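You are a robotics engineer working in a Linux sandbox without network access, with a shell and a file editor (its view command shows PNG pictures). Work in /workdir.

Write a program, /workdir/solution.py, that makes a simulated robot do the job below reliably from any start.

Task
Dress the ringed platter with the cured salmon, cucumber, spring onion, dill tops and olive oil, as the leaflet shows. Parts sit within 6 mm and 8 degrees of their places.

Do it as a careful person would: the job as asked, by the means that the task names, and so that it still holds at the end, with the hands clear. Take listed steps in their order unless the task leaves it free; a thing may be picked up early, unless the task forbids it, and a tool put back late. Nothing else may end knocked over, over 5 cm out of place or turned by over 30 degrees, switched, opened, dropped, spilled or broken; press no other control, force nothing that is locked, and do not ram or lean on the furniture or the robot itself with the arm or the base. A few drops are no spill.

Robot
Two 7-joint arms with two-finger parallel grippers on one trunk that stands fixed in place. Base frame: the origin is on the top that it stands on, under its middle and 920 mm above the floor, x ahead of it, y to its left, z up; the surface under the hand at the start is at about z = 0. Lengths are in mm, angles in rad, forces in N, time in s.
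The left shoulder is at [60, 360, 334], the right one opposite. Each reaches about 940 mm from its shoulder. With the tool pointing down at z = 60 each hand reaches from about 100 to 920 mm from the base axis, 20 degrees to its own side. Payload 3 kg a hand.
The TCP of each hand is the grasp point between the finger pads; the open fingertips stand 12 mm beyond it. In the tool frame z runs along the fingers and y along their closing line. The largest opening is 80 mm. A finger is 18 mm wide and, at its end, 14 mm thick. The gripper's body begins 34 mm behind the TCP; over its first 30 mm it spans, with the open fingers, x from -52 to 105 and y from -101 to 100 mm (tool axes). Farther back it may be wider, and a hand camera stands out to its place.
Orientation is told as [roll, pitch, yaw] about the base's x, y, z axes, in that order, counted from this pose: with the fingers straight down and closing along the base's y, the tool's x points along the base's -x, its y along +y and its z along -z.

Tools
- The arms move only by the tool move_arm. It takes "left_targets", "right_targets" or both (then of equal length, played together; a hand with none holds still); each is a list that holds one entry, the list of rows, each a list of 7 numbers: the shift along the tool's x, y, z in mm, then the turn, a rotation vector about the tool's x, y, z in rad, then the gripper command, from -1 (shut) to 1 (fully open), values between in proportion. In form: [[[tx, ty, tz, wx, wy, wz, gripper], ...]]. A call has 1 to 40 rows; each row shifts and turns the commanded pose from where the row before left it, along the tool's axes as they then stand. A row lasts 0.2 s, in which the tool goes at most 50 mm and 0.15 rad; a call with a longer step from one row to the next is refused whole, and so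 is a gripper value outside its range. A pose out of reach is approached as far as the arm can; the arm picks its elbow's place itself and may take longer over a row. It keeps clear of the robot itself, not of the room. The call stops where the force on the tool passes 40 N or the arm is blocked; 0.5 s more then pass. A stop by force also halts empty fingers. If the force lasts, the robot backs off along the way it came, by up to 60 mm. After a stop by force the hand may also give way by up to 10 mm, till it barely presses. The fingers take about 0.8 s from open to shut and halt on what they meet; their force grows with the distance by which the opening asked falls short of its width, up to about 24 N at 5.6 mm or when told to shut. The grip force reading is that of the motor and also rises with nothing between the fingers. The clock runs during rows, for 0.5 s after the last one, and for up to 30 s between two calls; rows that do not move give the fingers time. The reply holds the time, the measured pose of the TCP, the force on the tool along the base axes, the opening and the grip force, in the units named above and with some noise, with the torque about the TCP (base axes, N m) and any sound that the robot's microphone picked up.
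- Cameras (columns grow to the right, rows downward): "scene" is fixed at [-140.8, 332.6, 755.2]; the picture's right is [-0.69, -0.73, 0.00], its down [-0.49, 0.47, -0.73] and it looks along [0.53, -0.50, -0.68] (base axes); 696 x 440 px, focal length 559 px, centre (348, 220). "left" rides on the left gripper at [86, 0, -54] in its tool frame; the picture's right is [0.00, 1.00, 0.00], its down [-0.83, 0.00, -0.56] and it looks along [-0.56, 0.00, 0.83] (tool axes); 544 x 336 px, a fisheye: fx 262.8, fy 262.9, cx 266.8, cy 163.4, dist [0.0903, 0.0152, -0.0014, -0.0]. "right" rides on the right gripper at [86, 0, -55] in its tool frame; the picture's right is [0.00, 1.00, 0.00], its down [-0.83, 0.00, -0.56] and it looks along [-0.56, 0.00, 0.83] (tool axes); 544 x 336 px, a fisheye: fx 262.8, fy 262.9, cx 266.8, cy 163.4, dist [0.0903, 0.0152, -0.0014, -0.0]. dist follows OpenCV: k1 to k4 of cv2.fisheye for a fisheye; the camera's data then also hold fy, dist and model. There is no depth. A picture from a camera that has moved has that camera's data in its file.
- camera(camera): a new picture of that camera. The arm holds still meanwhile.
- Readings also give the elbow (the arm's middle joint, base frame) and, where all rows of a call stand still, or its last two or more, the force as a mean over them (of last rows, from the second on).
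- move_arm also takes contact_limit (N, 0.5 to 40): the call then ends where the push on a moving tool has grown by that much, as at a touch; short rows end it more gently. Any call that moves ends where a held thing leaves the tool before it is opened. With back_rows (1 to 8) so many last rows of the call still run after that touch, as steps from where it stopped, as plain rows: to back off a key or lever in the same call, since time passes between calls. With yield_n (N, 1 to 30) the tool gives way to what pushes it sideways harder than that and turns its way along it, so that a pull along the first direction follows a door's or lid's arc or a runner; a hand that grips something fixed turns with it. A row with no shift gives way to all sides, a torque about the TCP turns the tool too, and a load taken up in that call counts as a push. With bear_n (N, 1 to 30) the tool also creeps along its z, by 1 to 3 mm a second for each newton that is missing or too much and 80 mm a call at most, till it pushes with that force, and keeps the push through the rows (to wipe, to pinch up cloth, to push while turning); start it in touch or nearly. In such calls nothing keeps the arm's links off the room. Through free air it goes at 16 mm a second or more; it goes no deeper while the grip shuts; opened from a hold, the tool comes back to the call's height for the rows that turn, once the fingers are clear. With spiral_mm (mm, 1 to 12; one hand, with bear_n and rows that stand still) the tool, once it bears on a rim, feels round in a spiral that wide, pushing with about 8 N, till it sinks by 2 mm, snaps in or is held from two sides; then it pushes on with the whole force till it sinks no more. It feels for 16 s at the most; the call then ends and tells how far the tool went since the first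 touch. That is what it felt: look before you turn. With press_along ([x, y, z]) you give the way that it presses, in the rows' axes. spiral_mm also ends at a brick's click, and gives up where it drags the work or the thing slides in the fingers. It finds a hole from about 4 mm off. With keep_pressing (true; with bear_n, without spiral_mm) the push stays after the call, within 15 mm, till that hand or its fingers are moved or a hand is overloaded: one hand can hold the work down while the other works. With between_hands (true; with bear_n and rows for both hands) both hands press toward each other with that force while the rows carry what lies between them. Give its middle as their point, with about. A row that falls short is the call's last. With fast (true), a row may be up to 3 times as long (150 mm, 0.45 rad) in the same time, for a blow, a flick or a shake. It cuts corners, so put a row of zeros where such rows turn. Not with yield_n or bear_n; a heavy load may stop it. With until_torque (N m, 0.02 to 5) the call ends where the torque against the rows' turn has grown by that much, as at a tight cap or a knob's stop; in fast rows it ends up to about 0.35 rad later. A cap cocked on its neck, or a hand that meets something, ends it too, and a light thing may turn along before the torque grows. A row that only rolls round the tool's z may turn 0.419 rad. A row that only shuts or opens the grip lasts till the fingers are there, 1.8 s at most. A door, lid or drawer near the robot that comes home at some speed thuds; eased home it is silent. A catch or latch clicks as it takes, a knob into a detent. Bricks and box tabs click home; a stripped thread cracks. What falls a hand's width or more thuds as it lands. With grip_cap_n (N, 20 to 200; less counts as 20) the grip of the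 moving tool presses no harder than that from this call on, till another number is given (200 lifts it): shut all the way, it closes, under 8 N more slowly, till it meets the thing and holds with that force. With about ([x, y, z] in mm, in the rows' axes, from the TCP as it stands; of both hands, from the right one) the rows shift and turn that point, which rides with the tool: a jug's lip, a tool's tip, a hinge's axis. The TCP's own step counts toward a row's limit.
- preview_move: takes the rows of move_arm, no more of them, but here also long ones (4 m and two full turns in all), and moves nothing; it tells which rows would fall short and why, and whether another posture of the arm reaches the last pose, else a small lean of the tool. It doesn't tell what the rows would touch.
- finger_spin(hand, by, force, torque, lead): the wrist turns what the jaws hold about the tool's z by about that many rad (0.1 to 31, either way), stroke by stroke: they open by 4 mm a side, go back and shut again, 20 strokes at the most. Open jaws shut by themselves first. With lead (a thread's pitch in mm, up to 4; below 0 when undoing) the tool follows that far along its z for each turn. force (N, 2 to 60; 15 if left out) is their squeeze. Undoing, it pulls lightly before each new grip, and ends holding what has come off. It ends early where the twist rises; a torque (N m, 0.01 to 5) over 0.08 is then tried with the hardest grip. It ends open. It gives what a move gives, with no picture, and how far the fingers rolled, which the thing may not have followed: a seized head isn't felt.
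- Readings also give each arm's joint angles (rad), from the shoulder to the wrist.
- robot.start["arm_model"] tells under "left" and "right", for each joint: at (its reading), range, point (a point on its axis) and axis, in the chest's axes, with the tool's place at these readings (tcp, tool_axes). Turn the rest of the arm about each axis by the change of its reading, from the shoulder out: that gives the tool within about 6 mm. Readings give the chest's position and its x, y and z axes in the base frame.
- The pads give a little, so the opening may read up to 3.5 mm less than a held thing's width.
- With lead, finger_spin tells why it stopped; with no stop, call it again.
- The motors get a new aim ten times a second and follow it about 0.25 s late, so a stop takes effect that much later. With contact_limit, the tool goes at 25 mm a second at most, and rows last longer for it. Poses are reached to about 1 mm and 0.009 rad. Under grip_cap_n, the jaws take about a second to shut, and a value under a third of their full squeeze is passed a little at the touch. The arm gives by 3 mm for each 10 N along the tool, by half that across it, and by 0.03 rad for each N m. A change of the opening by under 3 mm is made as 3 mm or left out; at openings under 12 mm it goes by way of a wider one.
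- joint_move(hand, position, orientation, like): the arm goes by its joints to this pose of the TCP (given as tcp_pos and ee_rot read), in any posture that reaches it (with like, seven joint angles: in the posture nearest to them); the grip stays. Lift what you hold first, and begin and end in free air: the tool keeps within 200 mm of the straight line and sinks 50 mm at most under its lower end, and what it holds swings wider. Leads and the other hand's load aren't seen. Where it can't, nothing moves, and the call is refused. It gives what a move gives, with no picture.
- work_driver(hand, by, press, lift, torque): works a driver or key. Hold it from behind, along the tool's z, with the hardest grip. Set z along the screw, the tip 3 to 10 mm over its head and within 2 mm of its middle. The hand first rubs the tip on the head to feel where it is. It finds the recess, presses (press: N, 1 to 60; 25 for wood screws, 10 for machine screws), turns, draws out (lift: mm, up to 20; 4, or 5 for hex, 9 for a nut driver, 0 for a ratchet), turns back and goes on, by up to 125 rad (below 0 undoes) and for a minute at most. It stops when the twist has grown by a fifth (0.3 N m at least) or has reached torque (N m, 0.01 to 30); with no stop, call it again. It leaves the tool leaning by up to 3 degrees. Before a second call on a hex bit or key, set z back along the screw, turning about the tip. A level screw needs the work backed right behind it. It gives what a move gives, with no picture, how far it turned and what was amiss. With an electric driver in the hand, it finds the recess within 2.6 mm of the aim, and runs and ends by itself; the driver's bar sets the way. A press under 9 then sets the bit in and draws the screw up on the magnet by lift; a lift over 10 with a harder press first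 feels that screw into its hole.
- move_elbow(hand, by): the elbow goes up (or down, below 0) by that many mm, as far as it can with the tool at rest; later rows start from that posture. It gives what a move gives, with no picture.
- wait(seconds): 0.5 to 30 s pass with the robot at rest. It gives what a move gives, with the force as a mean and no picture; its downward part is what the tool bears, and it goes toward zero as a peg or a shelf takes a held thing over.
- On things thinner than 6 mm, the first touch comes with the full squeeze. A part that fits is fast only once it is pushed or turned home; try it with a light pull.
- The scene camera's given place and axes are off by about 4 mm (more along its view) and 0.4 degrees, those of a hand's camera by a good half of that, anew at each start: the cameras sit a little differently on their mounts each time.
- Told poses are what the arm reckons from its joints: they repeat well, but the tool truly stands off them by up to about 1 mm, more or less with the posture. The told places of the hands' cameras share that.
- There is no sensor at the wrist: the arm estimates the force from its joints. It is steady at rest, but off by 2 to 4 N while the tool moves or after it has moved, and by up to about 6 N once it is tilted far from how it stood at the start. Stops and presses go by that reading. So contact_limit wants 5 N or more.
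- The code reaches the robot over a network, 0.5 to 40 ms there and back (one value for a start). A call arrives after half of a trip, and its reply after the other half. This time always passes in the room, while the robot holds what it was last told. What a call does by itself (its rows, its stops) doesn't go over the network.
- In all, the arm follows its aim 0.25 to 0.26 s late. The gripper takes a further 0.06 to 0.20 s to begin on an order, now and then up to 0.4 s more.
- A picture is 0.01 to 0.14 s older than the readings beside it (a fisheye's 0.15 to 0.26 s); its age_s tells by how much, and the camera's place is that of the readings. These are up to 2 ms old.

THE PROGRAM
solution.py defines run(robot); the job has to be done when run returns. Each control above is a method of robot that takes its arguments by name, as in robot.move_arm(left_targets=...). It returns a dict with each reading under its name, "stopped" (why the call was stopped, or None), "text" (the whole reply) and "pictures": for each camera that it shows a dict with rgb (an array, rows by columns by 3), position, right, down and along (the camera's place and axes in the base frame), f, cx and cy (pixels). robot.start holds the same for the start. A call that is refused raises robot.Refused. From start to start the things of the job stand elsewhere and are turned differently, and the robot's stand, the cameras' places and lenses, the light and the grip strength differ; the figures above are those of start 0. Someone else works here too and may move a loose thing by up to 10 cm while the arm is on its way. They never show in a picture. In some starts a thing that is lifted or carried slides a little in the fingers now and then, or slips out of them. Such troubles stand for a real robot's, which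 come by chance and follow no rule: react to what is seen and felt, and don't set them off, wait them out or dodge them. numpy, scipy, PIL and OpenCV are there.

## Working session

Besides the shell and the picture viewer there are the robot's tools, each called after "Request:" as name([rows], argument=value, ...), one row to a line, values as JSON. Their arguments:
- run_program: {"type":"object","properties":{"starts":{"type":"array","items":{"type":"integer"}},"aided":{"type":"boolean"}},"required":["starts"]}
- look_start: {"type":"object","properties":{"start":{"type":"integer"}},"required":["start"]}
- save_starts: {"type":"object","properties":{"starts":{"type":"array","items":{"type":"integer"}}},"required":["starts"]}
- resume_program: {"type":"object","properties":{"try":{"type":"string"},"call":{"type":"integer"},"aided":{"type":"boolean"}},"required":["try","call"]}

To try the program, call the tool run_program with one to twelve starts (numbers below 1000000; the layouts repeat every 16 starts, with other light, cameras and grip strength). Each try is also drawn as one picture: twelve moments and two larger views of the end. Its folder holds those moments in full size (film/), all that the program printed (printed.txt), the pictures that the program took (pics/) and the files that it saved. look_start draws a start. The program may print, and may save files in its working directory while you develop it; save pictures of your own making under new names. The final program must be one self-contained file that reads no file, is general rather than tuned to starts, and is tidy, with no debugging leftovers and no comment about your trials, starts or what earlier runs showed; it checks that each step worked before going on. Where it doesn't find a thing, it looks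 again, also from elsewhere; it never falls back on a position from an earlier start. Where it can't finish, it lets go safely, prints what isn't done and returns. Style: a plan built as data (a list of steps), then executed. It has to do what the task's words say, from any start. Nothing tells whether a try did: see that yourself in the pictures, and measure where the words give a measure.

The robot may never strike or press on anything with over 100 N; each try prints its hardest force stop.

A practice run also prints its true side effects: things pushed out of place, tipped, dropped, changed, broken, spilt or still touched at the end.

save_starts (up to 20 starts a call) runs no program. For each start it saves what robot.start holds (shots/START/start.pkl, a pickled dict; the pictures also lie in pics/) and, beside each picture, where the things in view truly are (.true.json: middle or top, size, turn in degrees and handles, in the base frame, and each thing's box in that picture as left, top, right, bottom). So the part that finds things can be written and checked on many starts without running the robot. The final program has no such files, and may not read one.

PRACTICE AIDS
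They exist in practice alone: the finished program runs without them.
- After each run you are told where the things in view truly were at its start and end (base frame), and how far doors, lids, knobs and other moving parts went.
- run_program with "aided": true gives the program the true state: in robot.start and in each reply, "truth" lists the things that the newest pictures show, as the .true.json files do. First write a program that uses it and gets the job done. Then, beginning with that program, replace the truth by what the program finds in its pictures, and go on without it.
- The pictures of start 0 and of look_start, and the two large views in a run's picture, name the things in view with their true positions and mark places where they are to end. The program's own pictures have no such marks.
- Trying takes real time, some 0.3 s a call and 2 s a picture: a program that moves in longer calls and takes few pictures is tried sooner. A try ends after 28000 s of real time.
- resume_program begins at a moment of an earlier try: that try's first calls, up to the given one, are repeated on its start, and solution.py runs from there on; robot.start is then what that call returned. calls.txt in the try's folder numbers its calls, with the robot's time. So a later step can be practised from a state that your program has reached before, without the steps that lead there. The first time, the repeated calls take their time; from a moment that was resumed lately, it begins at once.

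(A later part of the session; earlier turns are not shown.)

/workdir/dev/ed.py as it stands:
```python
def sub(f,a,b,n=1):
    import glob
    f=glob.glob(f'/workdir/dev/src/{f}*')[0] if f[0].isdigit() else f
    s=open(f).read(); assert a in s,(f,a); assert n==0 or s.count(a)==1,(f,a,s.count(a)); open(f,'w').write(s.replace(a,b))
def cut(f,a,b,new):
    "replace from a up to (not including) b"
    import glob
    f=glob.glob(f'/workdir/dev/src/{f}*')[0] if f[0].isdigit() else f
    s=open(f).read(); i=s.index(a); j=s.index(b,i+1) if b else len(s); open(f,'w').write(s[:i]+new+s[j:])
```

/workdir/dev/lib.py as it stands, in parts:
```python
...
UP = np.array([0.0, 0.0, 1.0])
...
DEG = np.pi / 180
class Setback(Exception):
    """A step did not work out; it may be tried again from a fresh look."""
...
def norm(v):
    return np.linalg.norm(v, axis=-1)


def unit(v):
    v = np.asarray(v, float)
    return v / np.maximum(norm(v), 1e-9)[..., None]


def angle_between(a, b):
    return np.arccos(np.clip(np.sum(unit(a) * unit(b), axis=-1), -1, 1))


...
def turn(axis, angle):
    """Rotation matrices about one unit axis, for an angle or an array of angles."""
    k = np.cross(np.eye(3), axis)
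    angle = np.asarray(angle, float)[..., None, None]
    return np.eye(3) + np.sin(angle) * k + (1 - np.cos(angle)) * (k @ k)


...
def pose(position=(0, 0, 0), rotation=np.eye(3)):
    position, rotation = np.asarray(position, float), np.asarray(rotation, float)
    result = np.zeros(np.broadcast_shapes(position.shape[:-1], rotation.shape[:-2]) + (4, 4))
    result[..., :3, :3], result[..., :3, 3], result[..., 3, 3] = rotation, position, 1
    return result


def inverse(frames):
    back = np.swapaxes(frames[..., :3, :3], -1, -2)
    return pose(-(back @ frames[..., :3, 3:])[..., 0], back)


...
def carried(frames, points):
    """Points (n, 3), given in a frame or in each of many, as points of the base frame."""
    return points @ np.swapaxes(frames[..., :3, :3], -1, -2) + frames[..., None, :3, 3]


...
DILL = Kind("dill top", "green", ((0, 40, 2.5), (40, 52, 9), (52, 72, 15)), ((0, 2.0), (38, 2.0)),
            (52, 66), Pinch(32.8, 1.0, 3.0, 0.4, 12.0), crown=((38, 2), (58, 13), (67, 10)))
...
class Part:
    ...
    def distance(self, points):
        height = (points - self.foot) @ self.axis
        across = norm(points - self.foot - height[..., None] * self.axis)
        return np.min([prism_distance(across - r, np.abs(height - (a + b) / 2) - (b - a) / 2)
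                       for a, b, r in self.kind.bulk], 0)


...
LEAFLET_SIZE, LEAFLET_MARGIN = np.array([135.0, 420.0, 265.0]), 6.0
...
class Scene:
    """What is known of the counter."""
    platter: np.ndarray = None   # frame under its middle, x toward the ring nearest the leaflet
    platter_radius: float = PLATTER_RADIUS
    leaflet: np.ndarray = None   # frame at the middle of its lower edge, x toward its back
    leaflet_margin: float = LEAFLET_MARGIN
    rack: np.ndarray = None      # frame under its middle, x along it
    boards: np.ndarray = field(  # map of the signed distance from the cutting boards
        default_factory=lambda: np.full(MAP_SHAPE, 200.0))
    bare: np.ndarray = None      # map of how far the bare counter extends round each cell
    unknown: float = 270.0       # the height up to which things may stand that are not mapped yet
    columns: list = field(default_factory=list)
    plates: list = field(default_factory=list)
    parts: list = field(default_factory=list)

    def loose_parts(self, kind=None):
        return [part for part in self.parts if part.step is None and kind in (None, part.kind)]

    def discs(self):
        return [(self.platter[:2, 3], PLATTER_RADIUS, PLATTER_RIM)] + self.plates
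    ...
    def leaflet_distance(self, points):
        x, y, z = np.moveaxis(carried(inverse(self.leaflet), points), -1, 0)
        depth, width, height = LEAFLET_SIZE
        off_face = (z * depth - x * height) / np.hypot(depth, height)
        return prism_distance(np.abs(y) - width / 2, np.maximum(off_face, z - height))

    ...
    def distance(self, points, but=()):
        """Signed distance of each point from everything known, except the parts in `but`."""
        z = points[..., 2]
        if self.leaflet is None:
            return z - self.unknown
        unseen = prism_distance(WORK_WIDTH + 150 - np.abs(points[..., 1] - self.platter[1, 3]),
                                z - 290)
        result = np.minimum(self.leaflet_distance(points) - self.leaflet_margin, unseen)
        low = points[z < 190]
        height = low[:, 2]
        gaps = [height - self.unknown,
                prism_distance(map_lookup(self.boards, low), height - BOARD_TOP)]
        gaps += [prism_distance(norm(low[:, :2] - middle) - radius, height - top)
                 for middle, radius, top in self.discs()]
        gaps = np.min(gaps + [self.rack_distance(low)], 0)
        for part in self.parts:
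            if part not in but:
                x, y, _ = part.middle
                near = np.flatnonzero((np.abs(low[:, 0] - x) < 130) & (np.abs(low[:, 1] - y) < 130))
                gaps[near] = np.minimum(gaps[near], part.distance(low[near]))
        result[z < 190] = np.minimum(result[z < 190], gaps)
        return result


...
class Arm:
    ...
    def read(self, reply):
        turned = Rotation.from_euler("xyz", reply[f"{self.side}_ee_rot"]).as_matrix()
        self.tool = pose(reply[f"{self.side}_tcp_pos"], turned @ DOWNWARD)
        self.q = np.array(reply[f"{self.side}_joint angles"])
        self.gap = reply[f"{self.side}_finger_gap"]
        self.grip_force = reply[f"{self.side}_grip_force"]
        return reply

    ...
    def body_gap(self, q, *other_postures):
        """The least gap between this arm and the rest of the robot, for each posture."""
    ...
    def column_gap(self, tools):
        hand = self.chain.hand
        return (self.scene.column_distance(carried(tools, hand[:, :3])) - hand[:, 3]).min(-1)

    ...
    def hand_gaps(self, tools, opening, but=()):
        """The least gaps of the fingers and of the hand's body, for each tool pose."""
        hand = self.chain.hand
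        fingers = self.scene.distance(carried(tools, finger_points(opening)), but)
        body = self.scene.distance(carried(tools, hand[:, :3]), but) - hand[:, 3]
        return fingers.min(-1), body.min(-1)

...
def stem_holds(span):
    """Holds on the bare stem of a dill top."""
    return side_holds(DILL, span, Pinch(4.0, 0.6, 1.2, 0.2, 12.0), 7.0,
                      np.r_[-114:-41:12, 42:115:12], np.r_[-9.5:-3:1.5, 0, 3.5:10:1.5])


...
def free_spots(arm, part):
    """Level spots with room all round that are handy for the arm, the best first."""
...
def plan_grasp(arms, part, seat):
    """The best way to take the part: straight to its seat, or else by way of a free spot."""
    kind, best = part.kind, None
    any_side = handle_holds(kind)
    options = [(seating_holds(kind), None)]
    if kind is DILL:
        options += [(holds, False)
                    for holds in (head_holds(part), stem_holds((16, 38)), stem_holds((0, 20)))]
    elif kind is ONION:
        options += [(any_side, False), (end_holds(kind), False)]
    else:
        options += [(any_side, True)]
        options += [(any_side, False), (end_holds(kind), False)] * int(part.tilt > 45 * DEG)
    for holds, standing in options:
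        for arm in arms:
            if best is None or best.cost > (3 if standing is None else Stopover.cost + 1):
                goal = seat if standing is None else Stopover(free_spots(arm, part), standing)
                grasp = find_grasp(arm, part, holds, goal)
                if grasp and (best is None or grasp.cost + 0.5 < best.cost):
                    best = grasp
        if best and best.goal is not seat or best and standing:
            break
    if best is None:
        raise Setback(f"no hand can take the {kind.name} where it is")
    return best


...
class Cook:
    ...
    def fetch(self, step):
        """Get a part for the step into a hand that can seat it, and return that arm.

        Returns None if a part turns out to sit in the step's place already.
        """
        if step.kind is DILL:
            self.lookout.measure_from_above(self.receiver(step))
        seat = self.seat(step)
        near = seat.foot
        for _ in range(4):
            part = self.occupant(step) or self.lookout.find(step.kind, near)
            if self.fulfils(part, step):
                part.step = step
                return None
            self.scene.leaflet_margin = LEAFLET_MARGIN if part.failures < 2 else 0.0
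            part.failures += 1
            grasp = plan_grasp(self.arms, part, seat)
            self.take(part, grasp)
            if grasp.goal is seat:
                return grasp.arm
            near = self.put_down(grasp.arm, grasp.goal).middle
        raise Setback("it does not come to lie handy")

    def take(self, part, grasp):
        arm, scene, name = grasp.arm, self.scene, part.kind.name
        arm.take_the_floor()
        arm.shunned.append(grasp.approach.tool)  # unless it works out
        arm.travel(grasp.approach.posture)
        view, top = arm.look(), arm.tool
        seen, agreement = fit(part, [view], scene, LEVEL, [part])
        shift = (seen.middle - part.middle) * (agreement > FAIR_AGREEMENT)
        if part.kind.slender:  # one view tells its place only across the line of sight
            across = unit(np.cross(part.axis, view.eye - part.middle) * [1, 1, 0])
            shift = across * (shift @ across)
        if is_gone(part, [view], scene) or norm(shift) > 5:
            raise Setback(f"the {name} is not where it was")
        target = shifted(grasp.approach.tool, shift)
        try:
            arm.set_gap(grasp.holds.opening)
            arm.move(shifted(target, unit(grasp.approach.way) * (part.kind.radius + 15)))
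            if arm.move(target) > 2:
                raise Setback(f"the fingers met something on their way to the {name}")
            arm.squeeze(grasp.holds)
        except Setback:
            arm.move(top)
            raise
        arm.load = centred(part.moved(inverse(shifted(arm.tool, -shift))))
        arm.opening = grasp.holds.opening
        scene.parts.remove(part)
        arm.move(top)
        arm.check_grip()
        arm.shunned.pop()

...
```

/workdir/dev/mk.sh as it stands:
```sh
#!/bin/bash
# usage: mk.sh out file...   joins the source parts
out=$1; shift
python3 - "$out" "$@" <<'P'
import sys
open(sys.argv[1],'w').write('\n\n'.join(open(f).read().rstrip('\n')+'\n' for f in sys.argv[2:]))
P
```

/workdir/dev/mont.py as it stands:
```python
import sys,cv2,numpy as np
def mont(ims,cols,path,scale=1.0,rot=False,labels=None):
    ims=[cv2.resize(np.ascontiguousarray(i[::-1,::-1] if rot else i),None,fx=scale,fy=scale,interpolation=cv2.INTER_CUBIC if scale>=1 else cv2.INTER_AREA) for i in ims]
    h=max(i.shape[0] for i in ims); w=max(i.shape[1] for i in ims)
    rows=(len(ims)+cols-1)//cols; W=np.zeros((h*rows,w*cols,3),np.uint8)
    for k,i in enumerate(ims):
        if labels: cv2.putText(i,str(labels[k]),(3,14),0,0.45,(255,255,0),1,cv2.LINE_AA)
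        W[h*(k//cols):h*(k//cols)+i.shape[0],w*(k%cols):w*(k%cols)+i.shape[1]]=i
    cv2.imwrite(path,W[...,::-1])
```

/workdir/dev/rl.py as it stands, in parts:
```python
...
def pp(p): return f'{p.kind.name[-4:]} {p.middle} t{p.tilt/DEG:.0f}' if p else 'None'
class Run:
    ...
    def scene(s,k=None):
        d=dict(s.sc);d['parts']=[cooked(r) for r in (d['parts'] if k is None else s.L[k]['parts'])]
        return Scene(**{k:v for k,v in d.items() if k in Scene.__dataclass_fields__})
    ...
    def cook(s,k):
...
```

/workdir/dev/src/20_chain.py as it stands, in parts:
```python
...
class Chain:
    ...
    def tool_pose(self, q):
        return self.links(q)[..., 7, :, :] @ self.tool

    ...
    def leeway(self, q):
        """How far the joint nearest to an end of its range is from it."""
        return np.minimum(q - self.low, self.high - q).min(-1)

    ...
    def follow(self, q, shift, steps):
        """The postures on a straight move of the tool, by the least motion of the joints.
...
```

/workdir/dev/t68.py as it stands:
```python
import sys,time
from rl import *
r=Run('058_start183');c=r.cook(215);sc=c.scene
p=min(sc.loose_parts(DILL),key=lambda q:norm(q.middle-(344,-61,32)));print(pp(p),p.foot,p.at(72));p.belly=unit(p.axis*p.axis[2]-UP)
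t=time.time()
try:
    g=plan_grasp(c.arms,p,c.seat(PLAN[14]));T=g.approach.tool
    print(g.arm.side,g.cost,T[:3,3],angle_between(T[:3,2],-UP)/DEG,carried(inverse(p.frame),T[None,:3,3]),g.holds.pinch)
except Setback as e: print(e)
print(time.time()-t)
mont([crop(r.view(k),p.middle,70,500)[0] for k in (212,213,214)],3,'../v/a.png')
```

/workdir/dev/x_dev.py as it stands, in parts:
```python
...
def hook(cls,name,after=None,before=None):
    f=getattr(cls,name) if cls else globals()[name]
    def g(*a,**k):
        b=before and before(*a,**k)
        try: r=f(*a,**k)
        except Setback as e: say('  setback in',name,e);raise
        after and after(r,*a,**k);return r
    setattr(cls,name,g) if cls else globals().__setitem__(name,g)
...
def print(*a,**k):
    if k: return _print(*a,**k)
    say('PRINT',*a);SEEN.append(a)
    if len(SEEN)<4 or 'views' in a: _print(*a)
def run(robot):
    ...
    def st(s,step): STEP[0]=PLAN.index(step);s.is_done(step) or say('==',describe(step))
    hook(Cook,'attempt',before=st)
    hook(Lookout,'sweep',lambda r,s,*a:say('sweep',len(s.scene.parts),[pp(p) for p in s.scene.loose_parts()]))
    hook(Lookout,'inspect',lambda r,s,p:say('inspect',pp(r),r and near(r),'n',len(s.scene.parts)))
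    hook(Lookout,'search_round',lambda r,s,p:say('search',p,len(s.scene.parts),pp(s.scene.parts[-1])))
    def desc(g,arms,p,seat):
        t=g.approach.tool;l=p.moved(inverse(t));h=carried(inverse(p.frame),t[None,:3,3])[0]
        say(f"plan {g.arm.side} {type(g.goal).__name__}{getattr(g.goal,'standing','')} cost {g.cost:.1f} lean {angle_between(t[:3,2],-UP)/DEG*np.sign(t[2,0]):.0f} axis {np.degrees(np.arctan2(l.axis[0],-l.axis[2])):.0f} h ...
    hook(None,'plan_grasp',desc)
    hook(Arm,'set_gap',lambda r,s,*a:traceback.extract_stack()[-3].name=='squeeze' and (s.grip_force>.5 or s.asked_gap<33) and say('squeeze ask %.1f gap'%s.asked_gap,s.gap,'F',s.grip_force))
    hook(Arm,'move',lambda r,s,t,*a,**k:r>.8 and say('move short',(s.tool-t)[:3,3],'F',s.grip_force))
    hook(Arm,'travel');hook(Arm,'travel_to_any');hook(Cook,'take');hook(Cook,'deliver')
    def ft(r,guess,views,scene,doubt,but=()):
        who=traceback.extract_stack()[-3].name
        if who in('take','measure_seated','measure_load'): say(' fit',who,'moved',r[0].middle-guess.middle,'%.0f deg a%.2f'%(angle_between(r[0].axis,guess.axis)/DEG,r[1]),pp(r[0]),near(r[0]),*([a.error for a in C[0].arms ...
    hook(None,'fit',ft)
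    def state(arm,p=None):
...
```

View /workdir/v/a.png

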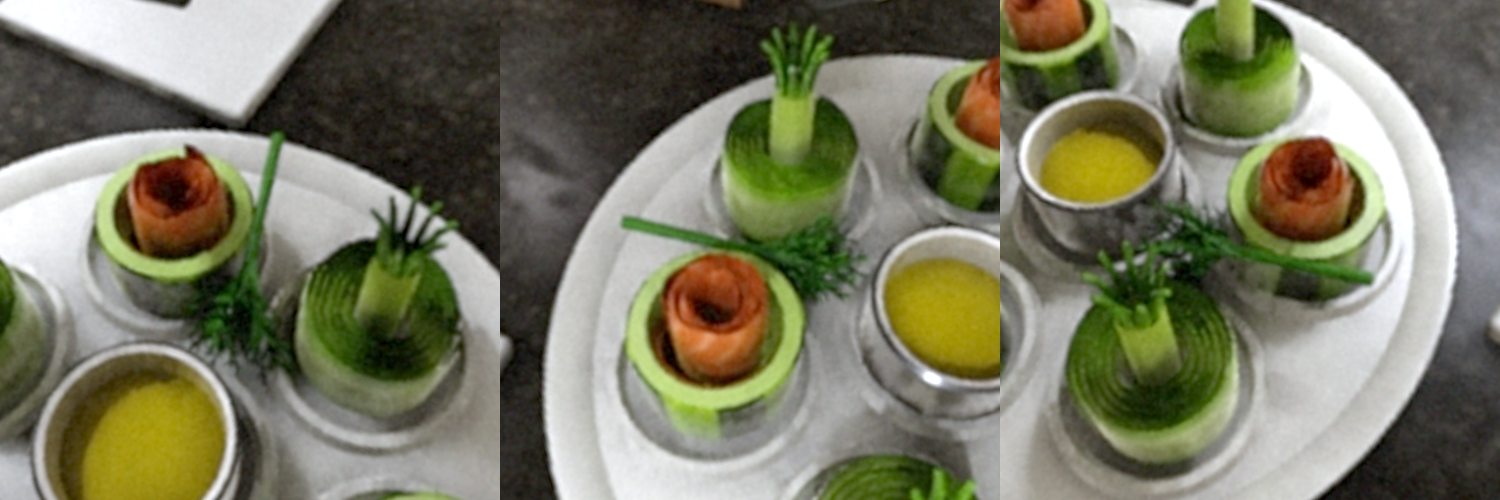

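```bash
cd /workdir/dev; sed -n 1,60p src/20_chain.py | grep -n -A14 "HAND_CAPSULES =\|def finger_points"; cat > t69.py <<'E'
import sys,time
from rl import *
r=Run('058_start183');c=r.cook(215);sc=c.scene
part=p=min(sc.loose_parts(DILL),key=lambda q:norm(q.middle-(344,-61,32)))
arm=c.arms[0];holds=stem_holds((0,20));print(len(holds.frames),free_spots(arm,p))
level = unit(np.cross(UP, part.axis + [1e-6, 0, 0]))
frame = pose(part.foot, np.c_[np.cross(level, part.axis), level, part.axis])
spins = np.r_[-60:61:5, 120:241:5]
tools = (frame @ pose(rotation=turn(UP, spins * DEG)) @ holds.frames[:, None]).reshape(-1,4,4)
tools=tools[angle_between(tools[:,:3,2],-UP)<66*DEG]
f,b=arm.hand_gaps(tools,holds.opening,[p]);print(len(tools),(f>1).sum(),(b>4).sum(),((f>1)&(b>4)).sum())
for k in np.argsort(-np.minimum(f-1,b-4))[:8]: print(f[k],b[k],tools[k,:3,3],tools[k,:3,2],tools[k,:3,0],carried(inverse(p.frame),tools[k][None,:3,3]))
print([pp(q) for q in sc.parts])
E
OMP_NUM_THREADS=1 python3 t69.py
```

```text
20:HAND_CAPSULES = [
21-    ((0, -78, -56), (0, 78, -56), 26), ((0, -78, -84), (0, 78, -84), 28),
22-    ((0, -25, -122), (0, -62, -122), 27), ((90, -6, -61), (90, 6, -61), 22),
23-    ((30, 0, -104), (76, 0, -72), 16), ((-37, 0, -50), (-37, 0, -100), 16),
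24-]
25-# Sections of a finger: z in the tool frame, half its width, its thickness.
26-FINGER_SECTIONS = [(12, 9, 14), (5, 9, 15), (-3, 9, 16), (-11, 10, 22), (-20, 10, 27),
27-                   (-30, 10, 28)]
28-FINGER = np.array([(x * half, y * thick, z) for z, half, thick in FINGER_SECTIONS
29-                   for x in (-1, 0, 1) for y in (0, 0.5, 1)])
30-MAST = beads([((-85, 0, 0), (-95, 0, 1000), 48), ((-60, 0, 120), (40, 0, 120), 52),
31-              ((0, 0, 0), (0, 0, 60), 60)])
32-
33-
34:def finger_points(gap):
35-    """Points that fill the two fingers, in the tool frame."""
36-    points = FINGER + [0, gap / 2, 0]
37-    return np.vstack([points, points * [1, -1, 1]])
38-
39-
40-class Chain:
41-    """Kinematics and bulk of one arm. Methods take many postures or poses at once."""
42-
43-    def __init__(self, model, chest):
44-        self.low, self.high = np.array(model["range"]).T
45-        self.axes, self.points = unit(model["axis"]), np.array(model["point"]) + chest
46-        self.rest = np.array(model["at"])
47-        axes = Rotation.from_matrix(np.array(model["tool_axes"]).T).as_matrix()
48-        links = self.links(STRETCHED)
659 [[ 240.   66.    8.]
 [ 375.   84.    0.]
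 [ 330. -339.    8.]]
15535 301 2600 0
0.41466958121234754 3.745834037084535 [341.7 -32.7  48.3] [-0.5 -0.3 -0.8] [-0.5  0.9 -0.1] [[3.2 9.  4.4]]
0.3180324833313115 3.811704117503318 [337.2 -34.   48.5] [-0.2  0.2 -1. ] [-0.3  0.9  0.3] [[-1.5  7.9  4.4]]
0.3180324833313115 3.811704117503318 [337.2 -34.   48.5] [-0.2  0.2 -1. ] [ 0.3 -0.9 -0.3] [[-1.5  7.9  4.4]]
0.3071678768652628 7.1692119880740535 [336.6 -34.5  50. ] [-0.1  0.3 -1. ] [-0.3  0.9  0.3] [[-2.5  9.2  4.4]]
0.3071678768652557 7.1692119880740535 [336.6 -34.5  50. ] [-0.1  0.3 -1. ] [ 0.3 -0.9 -0.3] [[-2.5  9.2  4.4]]
-0.023014287322984828 4.916686644769545 [337.4 -34.3  49.9] [-0.2  0.2 -1. ] [-0.3  0.9  0.3] [[-1.7  9.3  4.4]]
-0.023014287322984828 4.771475477391206 [337.4 -34.3  49.9] [-0.2  0.2 -1. ] [ 0.3 -0.9 -0.3] [[-1.7  9.3  4.4]]
-0.2982789328138118 2.9276395618126116 [342.4 -35.2  47.6] [-0.5 -0.3 -0.8] [-0.5  0.9 -0.1] [[3.2 9.  7.1]]
[' top [597.5 102.    9.8] t80', 'dish [ 348.3 -117.5   23.2] t0', ' cup [ 419.2 -118.6   22.2] t0', ' cup [316.4 -60.8  22.3] t0', ' cup [ 314.9 -178.2   22.8] t0', 'curl [383.  -60.4  23.8] t0', 'curl [ 282.8 -118.9   23.5] t0', 'curl [ 382.6 -178.2   23.8] t0', 'roll [ 419.7 -118.6   33. ] t0', 'roll [319.3 -61.4  34.4] t0', 'roll [ 318.4 -178.5   33. ] t0', 'rush [382.6 -59.2  41.3] t2', 'rush [ 282.5 -120.1   41.4] t0', 'rush [ 381.8 -178.6   41.2] t2', ' top [ 415.8 -120.9   52.3] t1', ' top [344.  -61.5  32.4] t105']
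```

```bash
cd /workdir/dev; cat > /tmp/e.py <<'E'
from ed import *
sub('30',"    leaflet_margin: float = LEAFLET_MARGIN\n","")
sub('30',"    columns: list =","    cramped: bool = False        # the usual margins leave no way to take a part\n    columns: list =")
sub('30',"""        result = np.minimum(self.leaflet_distance(points) - self.leaflet_margin, unseen)
""","""        leaflet_margin, part_margin = (0, -2) if self.cramped else (LEAFLET_MARGIN, 0)
        result = np.minimum(self.leaflet_distance(points) - leaflet_margin, unseen)
""")
sub('30',"part.distance(low[near]))","part.distance(low[near]) - part_margin)")
sub('85',"""            self.scene.leaflet_margin = LEAFLET_MARGIN if part.failures < 2 else 0.0
            part.failures += 1
            grasp = plan_grasp(self.arms, part, seat)
""","""            part.failures += 1
            grasp = self.choose_grasp(part, seat)
""")
sub('85',"    def take(self, part, grasp):","""    def choose_grasp(self, part, seat):
        \"\"\"The best grasp; with narrower margins only for a part that has had its other chances.\"\"\"
        for cramped in (False, True)[:1 + (part.failures > 2)]:
            self.scene.cramped = cramped
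            if grasp := plan_grasp(self.arms, part, seat):
                return grasp
        raise Setback(f"no hand can take the {part.kind.name} where it is")

    def take(self, part, grasp):""")
sub('70',"""    if best is None:
        raise Setback(f"no hand can take the {kind.name} where it is")
""","")
sub('70','"""The best way to take the part: straight to its seat, or else by way of a free spot."""','"""How best to take the part, if at all: straight to its seat, or by way of a free spot."""')
sub('x_dev.py',"    hook(None,'plan_grasp',desc)","    hook(Cook,'choose_grasp',desc)")
E
PYTHONPATH=. python3 /tmp/e.py; grep -n leaflet_margin src/*.py sim.py; ./mk.sh lib.py src/*.py; sed -i 's/g=plan_grasp(c.arms,p,/p.failures=3;g=c.choose_grasp(p,/' t68.py; OMP_NUM_THREADS=1 python3 t68.py;  grep -n "" ../runs/058_start169/dev.txt | grep -B8 -A22 "move short.*[3-6][0-9]\.[0-9]" | sed -E 's/ +/ /g' | cut -c1-170 | head -70
```

```text
src/30_scene.py:198:        leaflet_margin, part_margin = (0, -2) if self.cramped else (LEAFLET_MARGIN, 0)
src/30_scene.py:199:        result = np.minimum(self.leaflet_distance(points) - leaflet_margin, unseen)
 top [344.  -61.5  32.4] t105 [334.8 -28.   42. ] [353.3 -95.   22.9]
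right 9.967496756452334 [336.5 -34.2  48.5] 3.3298833343746095 [[-2.1  7.7  4.4]] Pinch(width=4.0, bite=0.6, least=1.2, step=0.2, most=12.0)
42.21205449104309
108: 798 v132 fit measure_load moved [-0.1 0.6 0.3] 0 deg a0.80 roll [ 418.3 -219.3 89.3] t0 | err [0.3 0.7 0.3] T0 [-0. -0. 0.3] [0.4 1.2 0.2]
109: 804 v134 fit measure_load moved [-0.2 1.3 0.3] 0 deg a0.78 roll [ 418. -218.8 59.1] t0 | err [-0. 1.2 1.1] T0 [-0.2 -0.3 0.3] [0.4 1.1 0.2]
110: 810 v134 move short [ 0.8 -0.5 0. ] F 1.2
111: 818 v136 fit measure_seated moved [-0.8 0.5 -0. ] 0 deg a0.74 roll [ 422.3 -220. 33.4] t0 | err [-0.7 0. 0.4] T0 [-0.1 -0.1 0.2] [0.4 1.1 0.2]
112: 818 v136 == the salmon roll on ring 3
113: 832 v139 inspect roll [ 192.1 -298.3 15. ] t0 | err [1.1 0.7 0. ] T0 n 16
114: 832 v139 plan right Seat cost 4.0 lean -12 axis -12 h 34 off 4 w 28.0
115: 842 v140 fit take moved [ 0.2 0.1 -0. ] 0 deg a0.86 roll [ 192.3 -298.2 15. ] t0 | err [1.3 0.8 0. ] T0
116: 844 v140 move short [ 0.1 -0.1 35.9] F 0.0
117: 846 v140 move short [ 0.1 -0.1 64.9] F 0.0
118: 847 v140 setback in take the fingers met something on their way to the salmon roll
119: 847 v140 PRINT the salmon roll on ring 3: the fingers met something on their way to the salmon roll
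120: 847 v140 == the salmon roll on ring 3
121: 869 v145 inspect roll [ 277.4 -539.1 13.2] t90 | err [ 0.4 -1.1 -0.8] T90 n 16
122: 869 v145 plan right StopoverTrue cost 10.1 lean 42 axis -48 h 23 off 4 w 28.0
123: 883 v146 fit take moved [-0.1 0.6 0. ] 0 deg a0.74 roll [ 277.2 -538.5 13.2] t90 | err [ 0.2 -0.5 -0.8] T90
124: 888 v146 move short [ 0.6 -0.2 -0.6] F 0.0
125: 889 v146 squeeze ask 27.7 gap 26.6 F 3.0
126: 902 v146 move short [-0.4 0.3 0.8] F 2.6
127: 919 v149 inspect roll [ 467.3 -487.2 15. ] t0 | err [ 0.3 -0.2 -0. ] T0 n 16
128: 919 v149 plan right Seat cost 2.4 lean 0 axis 0 h 31 off 0 w 28.0
129: 924 v150 fit take moved [-0.1 0.1 0. ] 0 deg a0.91 roll [ 467.2 -487.1 15. ] t0 | err [ 0.2 -0.1 -0. ] T0
130: 928 v150 move short [ 0. -0.6 0.6] F 0.1
131: 932 v150 squeeze ask 27.7 gap 27.8 F 2.1
132: 945 v152 fit measure_load moved [-0.8 1.1 0.7] 0 deg a0.81 roll [ 316.3 -160.5 88.8] t0 | err [-1.7 0.5 0.8] T0 [-0.4 -0.2 0.2] [-0.3 -0.1 -0.2]
133: 948 v152 move short [-0.1 -1. -0.3] F 1.7
134: 950 v154 fit measure_load moved [-0.4 0.8 0.8] 0 deg a0.78 roll [ 317.1 -161.6 58. ] t0 | err [-0.9 0.4 1. ] T0 [-0.3 0. 0. ] [-0.3 -0.1 -0.2]
135: 955 v154 move short [0. 0.7 0.8] F 1.4
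136: 964 v156 fit measure_seated moved [-0.8 -0.1 0. ] 0 deg a0.70 roll [ 319.7 -160.8 33.2] t0 | err [-0.3 -0.8 0.2] T0 [-0.4 -0.2 0.2] [-0.3 -0. -0.1]
137: 964 v156 == the salmon roll on ring 5
138: 979 v159 inspect roll [ 192.1 -298.3 15. ] t0 | err [1.1 0.7 0. ] T0 n 16
139: 979 v159 plan right Seat cost 4.0 lean -12 axis -12 h 34 off 4 w 28.0
140: 988 v160 fit take moved [0.2 0.6 0. ] 0 deg a0.85 roll [ 192.3 -297.7 15. ] t0 | err [1.3 1.3 0. ] T0
141: 992 v160 move short [0.1 1. 3.3] F 0.1
142: 994 v160 move short [ 3.8 5.8 31.7] F 0.0
143: 996 v160 setback in take the fingers met something on their way to the salmon roll
144: 996 v160 PRINT the salmon roll on ring 5: the fingers met something on their way to the salmon roll
145: 996 v160 == the salmon roll on ring 5
146: 1011 v163 inspect roll [ 189.8 -292.1 24.1] t22 | err [-1.2 6.9 9.1] T0 n 16
147: 1011 v163 plan right Seat cost 6.0 lean -20 axis -36 h 34 off 0 w 28.0
148: 1028 v164 fit take moved [ 7.6 -5.2 -0. ] 0 deg a0.52 roll [ 197.4 -297.3 24.1] t22 | err [6.4 1.7 9.1] T0
149: 1028 v164 setback in take the salmon roll is not where it was
150: 1028 v164 PRINT the salmon roll on ring 5: the salmon roll is not where it was
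151: 1028 v164 == the salmon roll on ring 5
152: 1040 v167 inspect roll [ 192.2 -298.5 15. ] t0 | err [1.2 0.5 0. ] T0 n 16
153: 1040 v167 plan right Seat cost 5.5 lean 42 axis 42 h 34 off 0 w 28.0
154: 1046 v168 fit take moved [ 0.1 0.4 -0. ] 0 deg a0.95 roll [ 192.3 -298.1 15. ] t0 | err [1.3 0.9 0. ] T0
155: 1054 v168 squeeze ask 27.7 gap 26.2 F 2.6
156: 1077 v170 fit measure_load moved [ 1.6 -1.6 -0.7] 0 deg a0.70 roll [ 318.8 -281.7 87. ] t0 | err [ 1.8 -1.7 -1. ] T0 [-0.3 -0.3 -0.4] [ 0.1 -0.6 0.4]
157: 1082 v172 fit measure_load moved [ 0.2 -0.7 0.1] 0 deg a0.69 roll [ 318.4 -280.1 58.7] t0 | err [ 0.4 -1.1 0.7] T0 [-0.2 -0.3 -0.1] [ 0.2 -0.6 0.3]
158: 1084 v172 move short [-0.2 0.7 0.9] F 3.3
159: 1087 v172 move short [ 0.3 -0.9 -0. ] F 2.4
160: 1092 v172 move short [ 0.4 -0.4 -0.8] F 0.0
161: 1095 v174 fit measure_seated moved [-1.4 -0.1 0. ] 0 deg a0.69 roll [ 318.7 -279.1 33.5] t0 | err [-1.3 -0.1 0.5] T0 [-0.3 -0.3 -0.1] [ 0.1 -0.6 0.4]
162: 1095 v174 == the spring onion brush on ring 2
163: 1115 v177 inspect rush [495.4 -89.6 37. ] t0 | err [ 0.4 0.4 -0. ] T0 n 16
164: 1115 v177 plan right Seat cost 0.0 lean -0 axis 0 h 48 off 0 w 12.8
```

```bash
cd /workdir/dev; ls ../runs/058_start169/ | head -20; grep -n " 84[2-6]\.\| 99[0-4]\." ../runs/058_start169/calls.txt | cut -c1-250 | head; sed -n 60,150p src/20_chain.py | grep -A12 "def own_gap\|def leeway\|def follow"; cat > t70.py <<'E'
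import sys,re
from rl import *
rows=[]
for d in sorted(glob.glob('/workdir/runs/05[78]_start*/')):
    name=d.split('/')[-2];txt=open(d+'dev.txt').read()
    M=[m for m in re.finditer(r'v(\d+)  fit take .*? (?:roll|rush|top|cup|curl|dish) \[\s*([\d.]+)',txt) if float(m[2])<235]
    if not M: continue
    r=Run(name);c=r.cook(100)
    for m in M:
        k=int(m[1])-1;e=r.L[k];a=[a for a in c.arms if a.side==e['side']][0];q=e['arms'][a.side]['q'];T=e['tool']
        bad=bool(re.search(f'v{k+1} PRINT.*met some',txt))
        tr,ok=a.chain.follow(q[None],-(T[2,3]-34)*UP,4)
        print(name[-3:],k,'BAD' if bad else '   ',T[:3,3].round(),'body',a.body_gap(tr[0],a.other.parked)[::2].round(),'col',a.column_gap(a.chain.tool_pose(tr[0]))[::2].round(),'lee',(100*a.chain.leeway(tr[0])[::2]).round(),q)
E
OMP_NUM_THREADS=1 python3 t70.py
```

```text
calls.txt
dev.txt
film
film.png
log.pkl
log_070.pkl
log_140.pkl
log_210.pkl
pics
printed.txt
solution.py
624:624 843.1 s move_arm
625:625 843.8 s move_arm
626:626 844.5 s move_arm
627:627 845.2 s move_arm
628:628 845.9 s move_arm
629:629 846.7 s move_arm
732:732 991.7 s move_arm
733:733 992.5 s move_arm
734:734 993.2 s move_arm
735:735 993.9 s move_arm
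    def leeway(self, q):
        """How far the joint nearest to an end of its range is from it."""
        return np.minimum(q - self.low, self.high - q).min(-1)

    def own_gap(self, balls):
        """The least gap between links of this arm that can meet."""
        gaps = []
        for near, far in ((self.owner <= 2, self.owner >= 5), (self.owner == 5, self.owner == 8)):
            gaps.append(ball_gap(balls[..., near, :], self.radii[near],
                                 balls[..., far, :], self.radii[far]))
        return np.minimum(gaps[0], gaps[1] + 15)

    def postures(self, targets):
        """All postures that reach each target, for a range of the last joint's angle.

        Returns the postures and, for each, the number of its target.
        """
--
    def follow(self, q, shift, steps):
        """The postures on a straight move of the tool, by the least motion of the joints.

        Returns them as (n, steps + 1, 7), and whether each move stays within reach.
        """
        start = self.tool_pose(q)
        track, good = [q], np.ones(len(q), bool)
        for k in range(1, steps + 1):
            aim = shifted(start, shift * k / steps)
            for _ in range(3):
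                links = self.links(q)
                tool = links[:, 7] @ self.tool
                axes = (links[:, :7, :3, :3] @ self.axes[..., None])[..., 0]
152 45     [ 174. -148.   86.] body [53. 51. 49.] col [115. 109. 103.] lee [18. 31. 31.] [ 1.7  0.2 -0.8  2.7 -2.7 -0.3  0.1]
152 55     [202.  76.  84.] body [49. 46. 37.] col [176. 170. 164.] lee [51. 52. 54.] [ 1.1  0.2  0.2  2.5 -0.1  0.4  0.2]
152 75     [ 187. -270.   88.] body [50. 42. 36.] col [48. 41. 35.] lee [ 6. 20. 22.] [ 0.7  0.1 -0.3  2.8 -2.8 -0.4  0.1]
152 115     [ 184. -462.   92.] body [51. 43. 37.] col [50. 43. 37.] lee [11. 22. 25.] [-0.7  0.2  0.3  2.8  2.8 -0.4 -0.1]
152 128     [ 184. -461.   92.] body [38. 38. 34.] col [38. 38. 32.] lee [ 5. 13. 20.] [-0.6  0.2  0.3  2.8  2.7 -0.5 -3.1]
153 25     [ 192. -526.   89.] body [57. 52. 47.] col [58. 52. 46.] lee [15. 23. 25.] [-0.9  0.2 -0.3  2.8 -2.5 -0.4  0.3]
153 35     [ 175. -228.   86.] body [49. 41. 35.] col [47. 40. 34.] lee [ 8. 17. 15.] [ 1.1  0.1 -0.5  2.8 -2.8 -0.3  0.3]
153 45     [212. -70.  84.] body [43. 42. 41.] col [166. 161. 155.] lee [15. 17. 19.] [ 1.2  0.  -0.1  2.9  0.1  0.4  0.2]
153 55     [212.  58.  84.] body [38. 35. 37.] col [181. 175. 169.] lee [46. 47. 49.] [ 1.2  0.2  0.1  2.6 -0.   0.3  0.4]
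153 107     [ 247. -285.   97.] body [62. 61. 59.] col [94. 94. 92.] lee [19. 20. 23.] [-0.3 -0.   0.7  2.8  0.1  1.   0. ]
154 35     [164.   7.  93.] body [39. 35. 38.] col [215. 208. 201.] lee [33. 33. 35.] [ 0.3  0.1  0.9  2.7  0.3  0.5 -2.2]
154 77     [ 186. -146.   86.] body [58. 53. 48.] col [135. 129. 125.] lee [19. 30. 34.] [ 0.4  0.2  0.8  2.7  2.7 -0.3  0.3]
155 55     [197.  31.  84.] body [38. 35. 38.] col [208. 202. 197.] lee [36. 38. 40.] [ 1.   0.2  0.2  2.7 -0.1  0.3  0.3]
155 65     [ 200. -157.   88.] body [46. 53. 58.] col [84. 78. 72.] lee [21. 28. 32.] [ 1.2  0.2 -0.5  2.7 -2.6 -0.4  0.7]
155 105     [ 174. -466.   98.] body [58. 54. 46.] col [59. 53. 45.] lee [ 6. 19. 19.] [-0.2  0.1 -0.8  2.8 -2.8 -0.4 -0.1]
156 35     [ 173. -143.   86.] body [55. 53. 54.] col [123. 117. 111.] lee [23. 30. 30.] [ 0.4  0.2  0.9  2.7  2.6 -0.3  0. ]
156 45     [200. 108.  84.] body [65. 62. 40.] col [167. 161. 155.] lee [60. 62. 63.] [ 1.3  0.3  0.   2.4 -0.   0.4 -0.2]
156 75     [189. -61.  88.] body [40. 38. 41.] col [181. 178. 172.] lee [20. 22. 24.] [1.1 0.  0.  2.8 0.2 0.5 0.3]
156 108     [ 171. -268.   99.] body [41. 39. 39.] col [64. 59. 51.] lee [67. 62. 58.] [ 0.7  0.7  0.7  2.1  0.   0.1 -0.9]
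156 125     [ 228. -223.   99.] body [44. 50. 51.] col [77. 70. 63.] lee [88. 82. 77.] [ 1.3  0.5  0.   2.2  0.   0.3 -0.1]
157 48     [189. -72.  86.] body [45. 43. 41.] col [170. 164. 158.] lee [ 6.  7. 10.] [ 1.  -0.   0.1  3.   0.   0.2 -0.8]
157 58     [212.  94.  84.] body [65. 64. 43.] col [176. 170. 164.] lee [57. 59. 60.] [ 1.2  0.3  0.   2.5 -0.   0.4 -0.1]
157 141     [ 186. -311.   98.] body [39. 38. 37.] col [53. 53. 51.] lee [88. 82. 75.] [1.1 0.8 0.1 1.5 1.  1.2 0.9]
158 45     [172.  -6.  85.] body [35. 34. 37.] col [215. 209. 203.] lee [26. 27. 29.] [ 0.5  0.1  0.7  2.8  0.1  0.3 -2.1]
158 74     [213. 109.  86.] body [43. 40. 43.] col [132. 126. 120.] lee [62. 63. 65.] [ 1.2  0.3  0.   2.4 -0.   0.4  0.6]
158 94     [ 178. -156.   88.] body [50. 55. 58.] col [78. 72. 66.] lee [19. 28. 33.] [ 1.2  0.2 -0.4  2.7 -2.7 -0.4  0.6]
158 124     [ 179. -332.   88.] body [35. 35. 35.] col [38. 38. 36.] lee [10. 12. 15.] [ 0.3  0.  -0.   2.9 -0.   1.1 -0. ]
158 138     [ 176. -446.   99.] body [39. 44. 35.] col [48. 42. 34.] lee [ 4. 15. 13.] [-1.3  0.1  0.9  2.9  2.8 -0.4  0.1]
159 45     [187.  44.  84.] body [54. 53. 40.] col [196. 190. 185.] lee [40. 41. 44.] [ 0.9  0.2  0.3  2.6 -0.2  0.3 -1.5]
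159 55     [212. 159.  85.] body [56. 59. 64.] col [113. 107. 101.] lee [79. 80. 81.] [ 1.3  0.4  0.   2.2 -0.   0.5 -0.1]
159 75     [ 180. -174.   88.] body [50. 57. 52.] col [64. 58. 52.] lee [21. 27. 26.] [ 1.2  0.2 -0.4  2.7 -2.7 -0.3  0.6]
160 25     [ 184. -454.   85.] body [48. 40. 35.] col [45. 40. 34.] lee [ 7. 18. 22.] [-0.6  0.1  0.3  2.8  2.8 -0.4 -0.1]
160 35     [ 181. -248.   86.] body [52. 54. 44.] col [61. 55. 49.] lee [ 5. 16. 14.] [ 0.2  0.1  0.8  2.9  2.8 -0.3  0.1]
160 45     [212.  60.  84.] body [59. 57. 37.] col [195. 189. 183.] lee [46. 48. 49.] [ 1.2  0.2  0.   2.6 -0.   0.3  0.1]
160 97     [ 194. -114.   84.] body [61. 61. 61.] col [162. 156. 151.] lee [19. 26. 35.] [ 1.8  0.3 -0.9  2.6 -2.4 -0.4 -1.4]
160 129     [ 188. -337.   83.] body [40. 41. 40.] col [40. 40. 38.] lee [ 8. 10. 13.] [-0.2  0.   0.3  3.   0.   1.   0. ]
161 45     [175. -95.  86.] body [42. 38. 41.] col [168. 162. 156.] lee [17. 23. 30.] [ 0.6  0.3  0.7  2.6  2.6 -0.4  0. ]
161 55     [190. 148.  84.] body [54. 56. 53.] col [117. 111. 106.] lee [73. 74. 76.] [ 1.3  0.4  0.   2.3 -0.   0.5 -0. ]
161 95     [ 204. -204.   99.] body [45. 52. 49.] col [79. 73. 65.] lee [79. 77. 72.] [ 1.3  0.4  0.   2.2  0.   0.3 -0. ]
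162 35     [212.  82.  84.] body [36. 33. 36.] col [158. 152. 146.] lee [53. 55. 56.] [ 1.1  0.3  0.1  2.5 -0.1  0.4  0.5]
162 55     [212. 209.  84.] body [35. 38. 45.] col [84. 78. 72.] lee [89. 90. 90.] [ 1.2  0.5  0.1  2.1 -0.   0.4 -0.2]
162 75     [189. -43.  88.] body [45. 38. 36.] col [202. 200. 193.] lee [25. 26. 28.] [0.8 0.  0.4 2.8 0.2 0.5 0.4]
162 105     [ 174. -122.   96.] body [59. 53. 37.] col [151. 146. 139.] lee [62. 63. 66.] [ 1.4  0.3 -0.1  2.4  0.   0.4 -0.2]
167 48     [186. -82.  86.] body [45. 41. 39.] col [165. 160. 154.] lee [ 8. 11. 17.] [ 0.7 -0.1  0.5  3.  -0.1  0.3 -0.6]
167 58     [212.  96.  84.] body [53. 51. 42.] col [156. 150. 144.] lee [58. 59. 61.] [ 1.2  0.3  0.   2.5 -0.   0.4  0.2]
167 90     [212. 159.  85.] body [55. 57. 62.] col [107. 101.  95.] lee [79. 80. 82.] [ 1.3  0.4  0.   2.2 -0.   0.5  0. ]
167 110     [ 176. -182.   88.] body [53. 58. 53.] col [65. 58. 52.] lee [13. 28. 27.] [ 1.1  0.1 -0.4  2.8 -2.7 -0.4  0.5]
163 45     [212.  31.  84.] body [37. 34. 37.] col [205. 199. 193.] lee [38. 39. 41.] [ 1.2  0.2 -0.   2.7 -0.   0.3  0.4]
163 55     [212.  94.  84.] body [64. 63. 42.] col [181. 175. 169.] lee [57. 59. 60.] [ 1.2  0.3  0.   2.5 -0.   0.4 -0.2]
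163 65     [174. -90.  88.] body [45. 38. 35.] col [159. 156. 150.] lee [ 9. 12. 16.] [ 1.  -0.1  0.2  2.9 -0.3  0.4 -0.5]
163 115     [ 235. -407.   94.] body [54. 47. 41.] col [54. 47. 40.] lee [ 2. 19. 17.] [-0.6  0.1  0.5  2.8  2.8 -0.3 -0.4]
164 35     [184.   2.  84.] body [41. 39. 37.] col [223. 217. 211.] lee [26. 28. 30.] [ 1.2  0.1  0.   2.8 -0.   0.3 -1.3]
164 45     [212.  95.  84.] body [58. 56. 42.] col [160. 155. 149.] lee [57. 59. 60.] [ 1.2  0.3  0.   2.5 -0.   0.4  0.1]
164 49     [212. 159.  84.] body [55. 58. 60.] col [99. 93. 87.] lee [79. 80. 81.] [ 1.3  0.4 -0.   2.2  0.   0.5  0.2]
164 59     [231.  34.  84.] body [43. 42. 40.] col [249. 243. 237.] lee [41. 42. 44.] [ 1.2  0.2 -0.   2.6  0.   0.3 -0.4]
164 79     [ 188. -140.   88.] body [45. 52. 57.] col [91. 85. 79.] lee [20. 27. 33.] [ 1.3  0.2 -0.5  2.7 -2.6 -0.4  0.7]
164 99     [ 168. -258.   99.] body [45. 41. 33.] col [46. 40. 32.] lee [ 5. 16. 15.] [ 1.1  0.1 -0.6  2.9 -2.8 -0.4  0.1]
164 109     [ 187. -402.   83.] body [38. 39. 35.] col [46. 40. 34.] lee [ 5. 11. 17.] [-0.4  0.3  0.3  2.8  2.8 -0.5  0.2]
164 113     [220.  44.  97.] body [61. 61. 61.] col [195. 194. 187.] lee [57. 57. 59.] [1.1 0.2 0.1 2.5 0.  0.7 0.1]
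165 35     [212.  31.  84.] body [41. 38. 38.] col [206. 200. 194.] lee [38. 39. 41.] [ 1.2  0.2  0.   2.7 -0.   0.3  0.4]
165 55     [191. 128.  84.] body [55. 53. 43.] col [131. 125. 120.] lee [66. 67. 69.] [ 1.3  0.3  0.   2.4 -0.   0.4  0. ]
165 105     [178. -97.  97.] body [42. 37. 35.] col [179. 174. 167.] lee [55. 57. 60.] [ 0.8  0.3  0.5  2.5 -0.3  0.4 -0. ]
165 115     [ 177. -189.   99.] body [51. 60. 36.] col [102.  95.  88.] lee [72. 74. 69.] [ 1.2  0.4  0.1  2.3  0.   0.2 -0.3]
166 35     [ 206. -298.   88.] body [62. 53. 48.] col [60. 54. 48.] lee [ 5. 17. 24.] [ 0.5  0.2 -0.4  2.8 -2.8 -0.4  0. ]
166 45     [ 170. -162.   85.] body [60. 61. 61.] col [76. 71. 65.] lee [ 7. 25. 28.] [ 0.8  0.1  0.4  2.7  2.8 -0.3 -1.6]
166 55     [168. -88.  85.] body [53. 58. 62.] col [124. 118. 114.] lee [23. 30. 36.] [ 1.4  0.2 -0.5  2.6 -2.4 -0.3  0.5]
166 95     [ 190. -408.   98.] body [48. 46. 46.] col [53. 53. 52.] lee [12. 15. 19.] [-0.3  0.  -0.2  2.9  0.2  1.2  0. ]
168 45     [ 174. -148.   86.] body [38. 35. 38.] col [85. 79. 73.] lee [21. 31. 30.] [ 0.4  0.2  0.8  2.7  2.7 -0.3 -0.6]
168 55     [202.  76.  84.] body [43. 41. 38.] col [198. 192. 186.] lee [51. 52. 54.] [ 1.   0.3  0.2  2.5 -0.1  0.4 -0.1]
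168 75     [ 188. -270.   88.] body [59. 52. 47.] col [58. 52. 46.] lee [ 4. 17. 23.] [ 0.5  0.2  0.4  2.8  2.8 -0.4 -0. ]
168 117     [ 185. -462.   91.] body [52. 44. 38.] col [50. 44. 37.] lee [10. 22. 25.] [-0.7  0.2  0.3  2.8  2.8 -0.4 -0.1]
169 25     [ 192. -526.   90.] body [49. 43. 37.] col [49. 43. 36.] lee [12. 25. 25.] [-1.   0.1 -0.2  2.8 -2.7 -0.3 -2.2]
169 32     [ 127. -539.   87.] body [53. 45. 39.] col [51. 45. 38.] lee [15. 20. 18.] [-1.5  0.1  0.6  2.8  2.7 -0.3 -0.3]
169 36     [ 127. -539.   87.] body [61. 57. 53.] col [85. 78. 73.] lee [-0. 15. 27.] [-1.6  0.2  0.6  2.8  2.9 -0.4  0.1]
169 46     [ 176. -227.   86.] body [49. 42. 36.] col [47. 41. 35.] lee [ 8. 18. 16.] [ 1.1  0.1 -0.5  2.8 -2.8 -0.3  0.3]
169 56     [212. -69.  85.] body [39. 38. 37.] col [165. 160. 154.] lee [15. 17. 19.] [0.8 0.  0.3 2.9 0.1 0.4 0.1]
169 88     [212.  59.  84.] body [58. 56. 37.] col [195. 189. 184.] lee [46. 48. 49.] [ 1.2  0.2  0.1  2.6 -0.   0.3  0.1]
169 139 BAD [ 188. -298.   99.] body [43. 42. 34.] col [47. 40. 33.] lee [ 4. 15. 13.] [ 1.   0.1 -0.8  2.9 -2.8 -0.4 -0. ]
169 159 BAD [ 198. -291.   98.] body [42. 51. 40.] col [58. 51. 44.] lee [13. 17. 15.] [-0.3  0.2  1.   2.8  2.7 -0.4  0.2]
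169 163     [ 189. -306.   96.] body [44. 40. 32.] col [44. 38. 31.] lee [ 5. 15. 23.] [ 0.4  0.2 -0.3  2.8 -2.8 -0.5 -0.6]
169 167     [ 248. -284.   97.] body [62. 63. 63.] col [95. 95. 93.] lee [19. 21. 23.] [ 0.4 -0.  -0.1  2.8  0.1  1.   0. ]
170 35     [164.   8.  93.] body [40. 35. 39.] col [215. 208. 202.] lee [33. 34. 36.] [ 0.4  0.1  0.8  2.7  0.4  0.5 -2.3]
170 48     [222. 106.  84.] body [55. 53. 48.] col [142. 136. 130.] lee [62. 63. 65.] [ 1.2  0.3  0.   2.4 -0.   0.4  0.4]
170 80     [ 186. -146.   86.] body [46. 43. 45.] col [95. 89. 83.] lee [22. 30. 30.] [ 0.3  0.2  0.9  2.7  2.6 -0.4 -0.4]
171 55     [195.  31.  85.] body [50. 48. 40.] col [224. 218. 213.] lee [36. 38. 40.] [ 1.   0.2  0.2  2.7 -0.1  0.3 -1.4]
171 75     [ 200. -158.   88.] body [42. 50. 56.] col [81. 76. 69.] lee [22. 29. 31.] [ 1.2  0.2 -0.5  2.7 -2.6 -0.4  0.8]
171 105     [ 166. -456.   99.] body [46. 42. 35.] col [49. 42. 35.] lee [ 7. 17. 24.] [-0.8  0.2  0.4  2.8  2.8 -0.5  0. ]
171 128     [ 113. -481.   99.] body [45. 43. 42.] col [48. 48. 46.] lee [11. 14. 17.] [-0.9  0.  -0.1  2.9 -0.1  1.2 -0. ]
172 42     [ 173. -144.   86.] body [39. 35. 38.] col [80. 75. 69.] lee [22. 31. 31.] [ 0.4  0.2  0.8  2.7  2.6 -0.3 -0.9]
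172 52     [200. 109.  84.] body [59. 58. 39.] col [173. 167. 161.] lee [61. 62. 63.] [ 1.2  0.3  0.   2.4 -0.   0.4 -0.3]
172 82     [189. -62.  87.] body [51. 45. 44.] col [189. 186. 180.] lee [19. 21. 23.] [1.1 0.  0.1 2.8 0.3 0.5 0.4]
172 112 BAD [ 167. -269.   99.] body [49. 45. 36.] col [48. 42. 35.] lee [ 3. 16. 25.] [ 1.   0.2 -0.6  2.8 -2.8 -0.5 -0.1]
172 126     [ 181. -232.   99.] body [67. 54. 33.] col [96. 91. 83.] lee [51. 45. 40.] [ 0.7  0.6  0.6  2.3 -0.  -0.1 -0.6]
172 139     [ 171. -267.   99.] body [34. 35. 35.] col [64. 59. 52.] lee [71. 66. 61.] [ 0.4  1.   1.   1.8 -0.4  0.8 -1.5]
173 35     [189. -71.  86.] body [46. 44. 42.] col [172. 165. 159.] lee [ 6.  8. 11.] [ 1.  -0.   0.2  3.   0.   0.2 -0.8]
173 45     [211.  95.  84.] body [62. 62. 42.] col [165. 159. 154.] lee [57. 59. 60.] [ 1.2  0.3  0.1  2.5 -0.   0.4  0. ]
173 55     [210. 159.  84.] body [55. 57. 63.] col [121. 115. 109.] lee [78. 79. 81.] [ 1.3  0.4  0.   2.3  0.   0.5 -0.2]
173 115     [ 188. -312.   97.] body [39. 38. 38.] col [53. 53. 51.] lee [90. 84. 77.] [1.1 0.8 0.1 1.6 1.  1.1 0.9]
174 45     [172.  -4.  82.] body [34. 33. 36.] col [215. 209. 204.] lee [28. 30. 33.] [ 0.4  0.2  0.8  2.8 -0.   0.3 -1.9]
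174 58     [168.  -4.  96.] body [39. 34. 37.] col [218. 211. 204.] lee [29. 31. 35.] [ 1.3  0.1 -0.   2.8  0.4  0.4 -2.3]
174 68     [212. 108.  84.] body [42. 39. 42.] col [132. 126. 120.] lee [61. 63. 64.] [ 1.2  0.3  0.1  2.4 -0.   0.4  0.6]
174 88     [ 177. -158.   88.] body [49. 54. 57.] col [79. 73. 67.] lee [13. 26. 35.] [ 1.2  0.2 -0.3  2.7 -2.7 -0.4  0.6]
174 119     [ 179. -334.   88.] body [36. 36. 35.] col [38. 38. 36.] lee [ 9. 12. 15.] [ 0.2  0.  -0.   2.9  0.   1.1  0. ]
174 136     [ 178. -441.   99.] body [46. 43. 36.] col [49. 42. 35.] lee [ 6. 17. 25.] [-0.5  0.2 -0.4  2.8 -2.8 -0.5 -0. ]
183 35     [187. -82.  86.] body [44. 42. 43.] col [165. 160. 154.] lee [ 9. 10. 12.] [ 0.7 -0.1  0.5  3.   0.3  0.3  0.4]
183 45     [212.  96.  84.] body [41. 38. 41.] col [145. 139. 133.] lee [58. 59. 61.] [ 1.2  0.3  0.   2.5 -0.   0.4  0.4]
183 49     [212. 160.  84.] body [54. 57. 59.] col [98. 92. 86.] lee [79. 80. 82.] [ 1.3  0.4  0.   2.2 -0.   0.5  0.2]
183 59     [226.  46.  84.] body [51. 49. 43.] col [197. 192. 186.] lee [44. 45. 47.] [ 1.2  0.2  0.   2.6 -0.   0.3  0.3]
183 79     [ 175. -182.   88.] body [55. 59. 58.] col [70. 64. 58.] lee [12. 28. 28.] [ 1.2  0.2 -0.4  2.7 -2.7 -0.4  0.4]
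```

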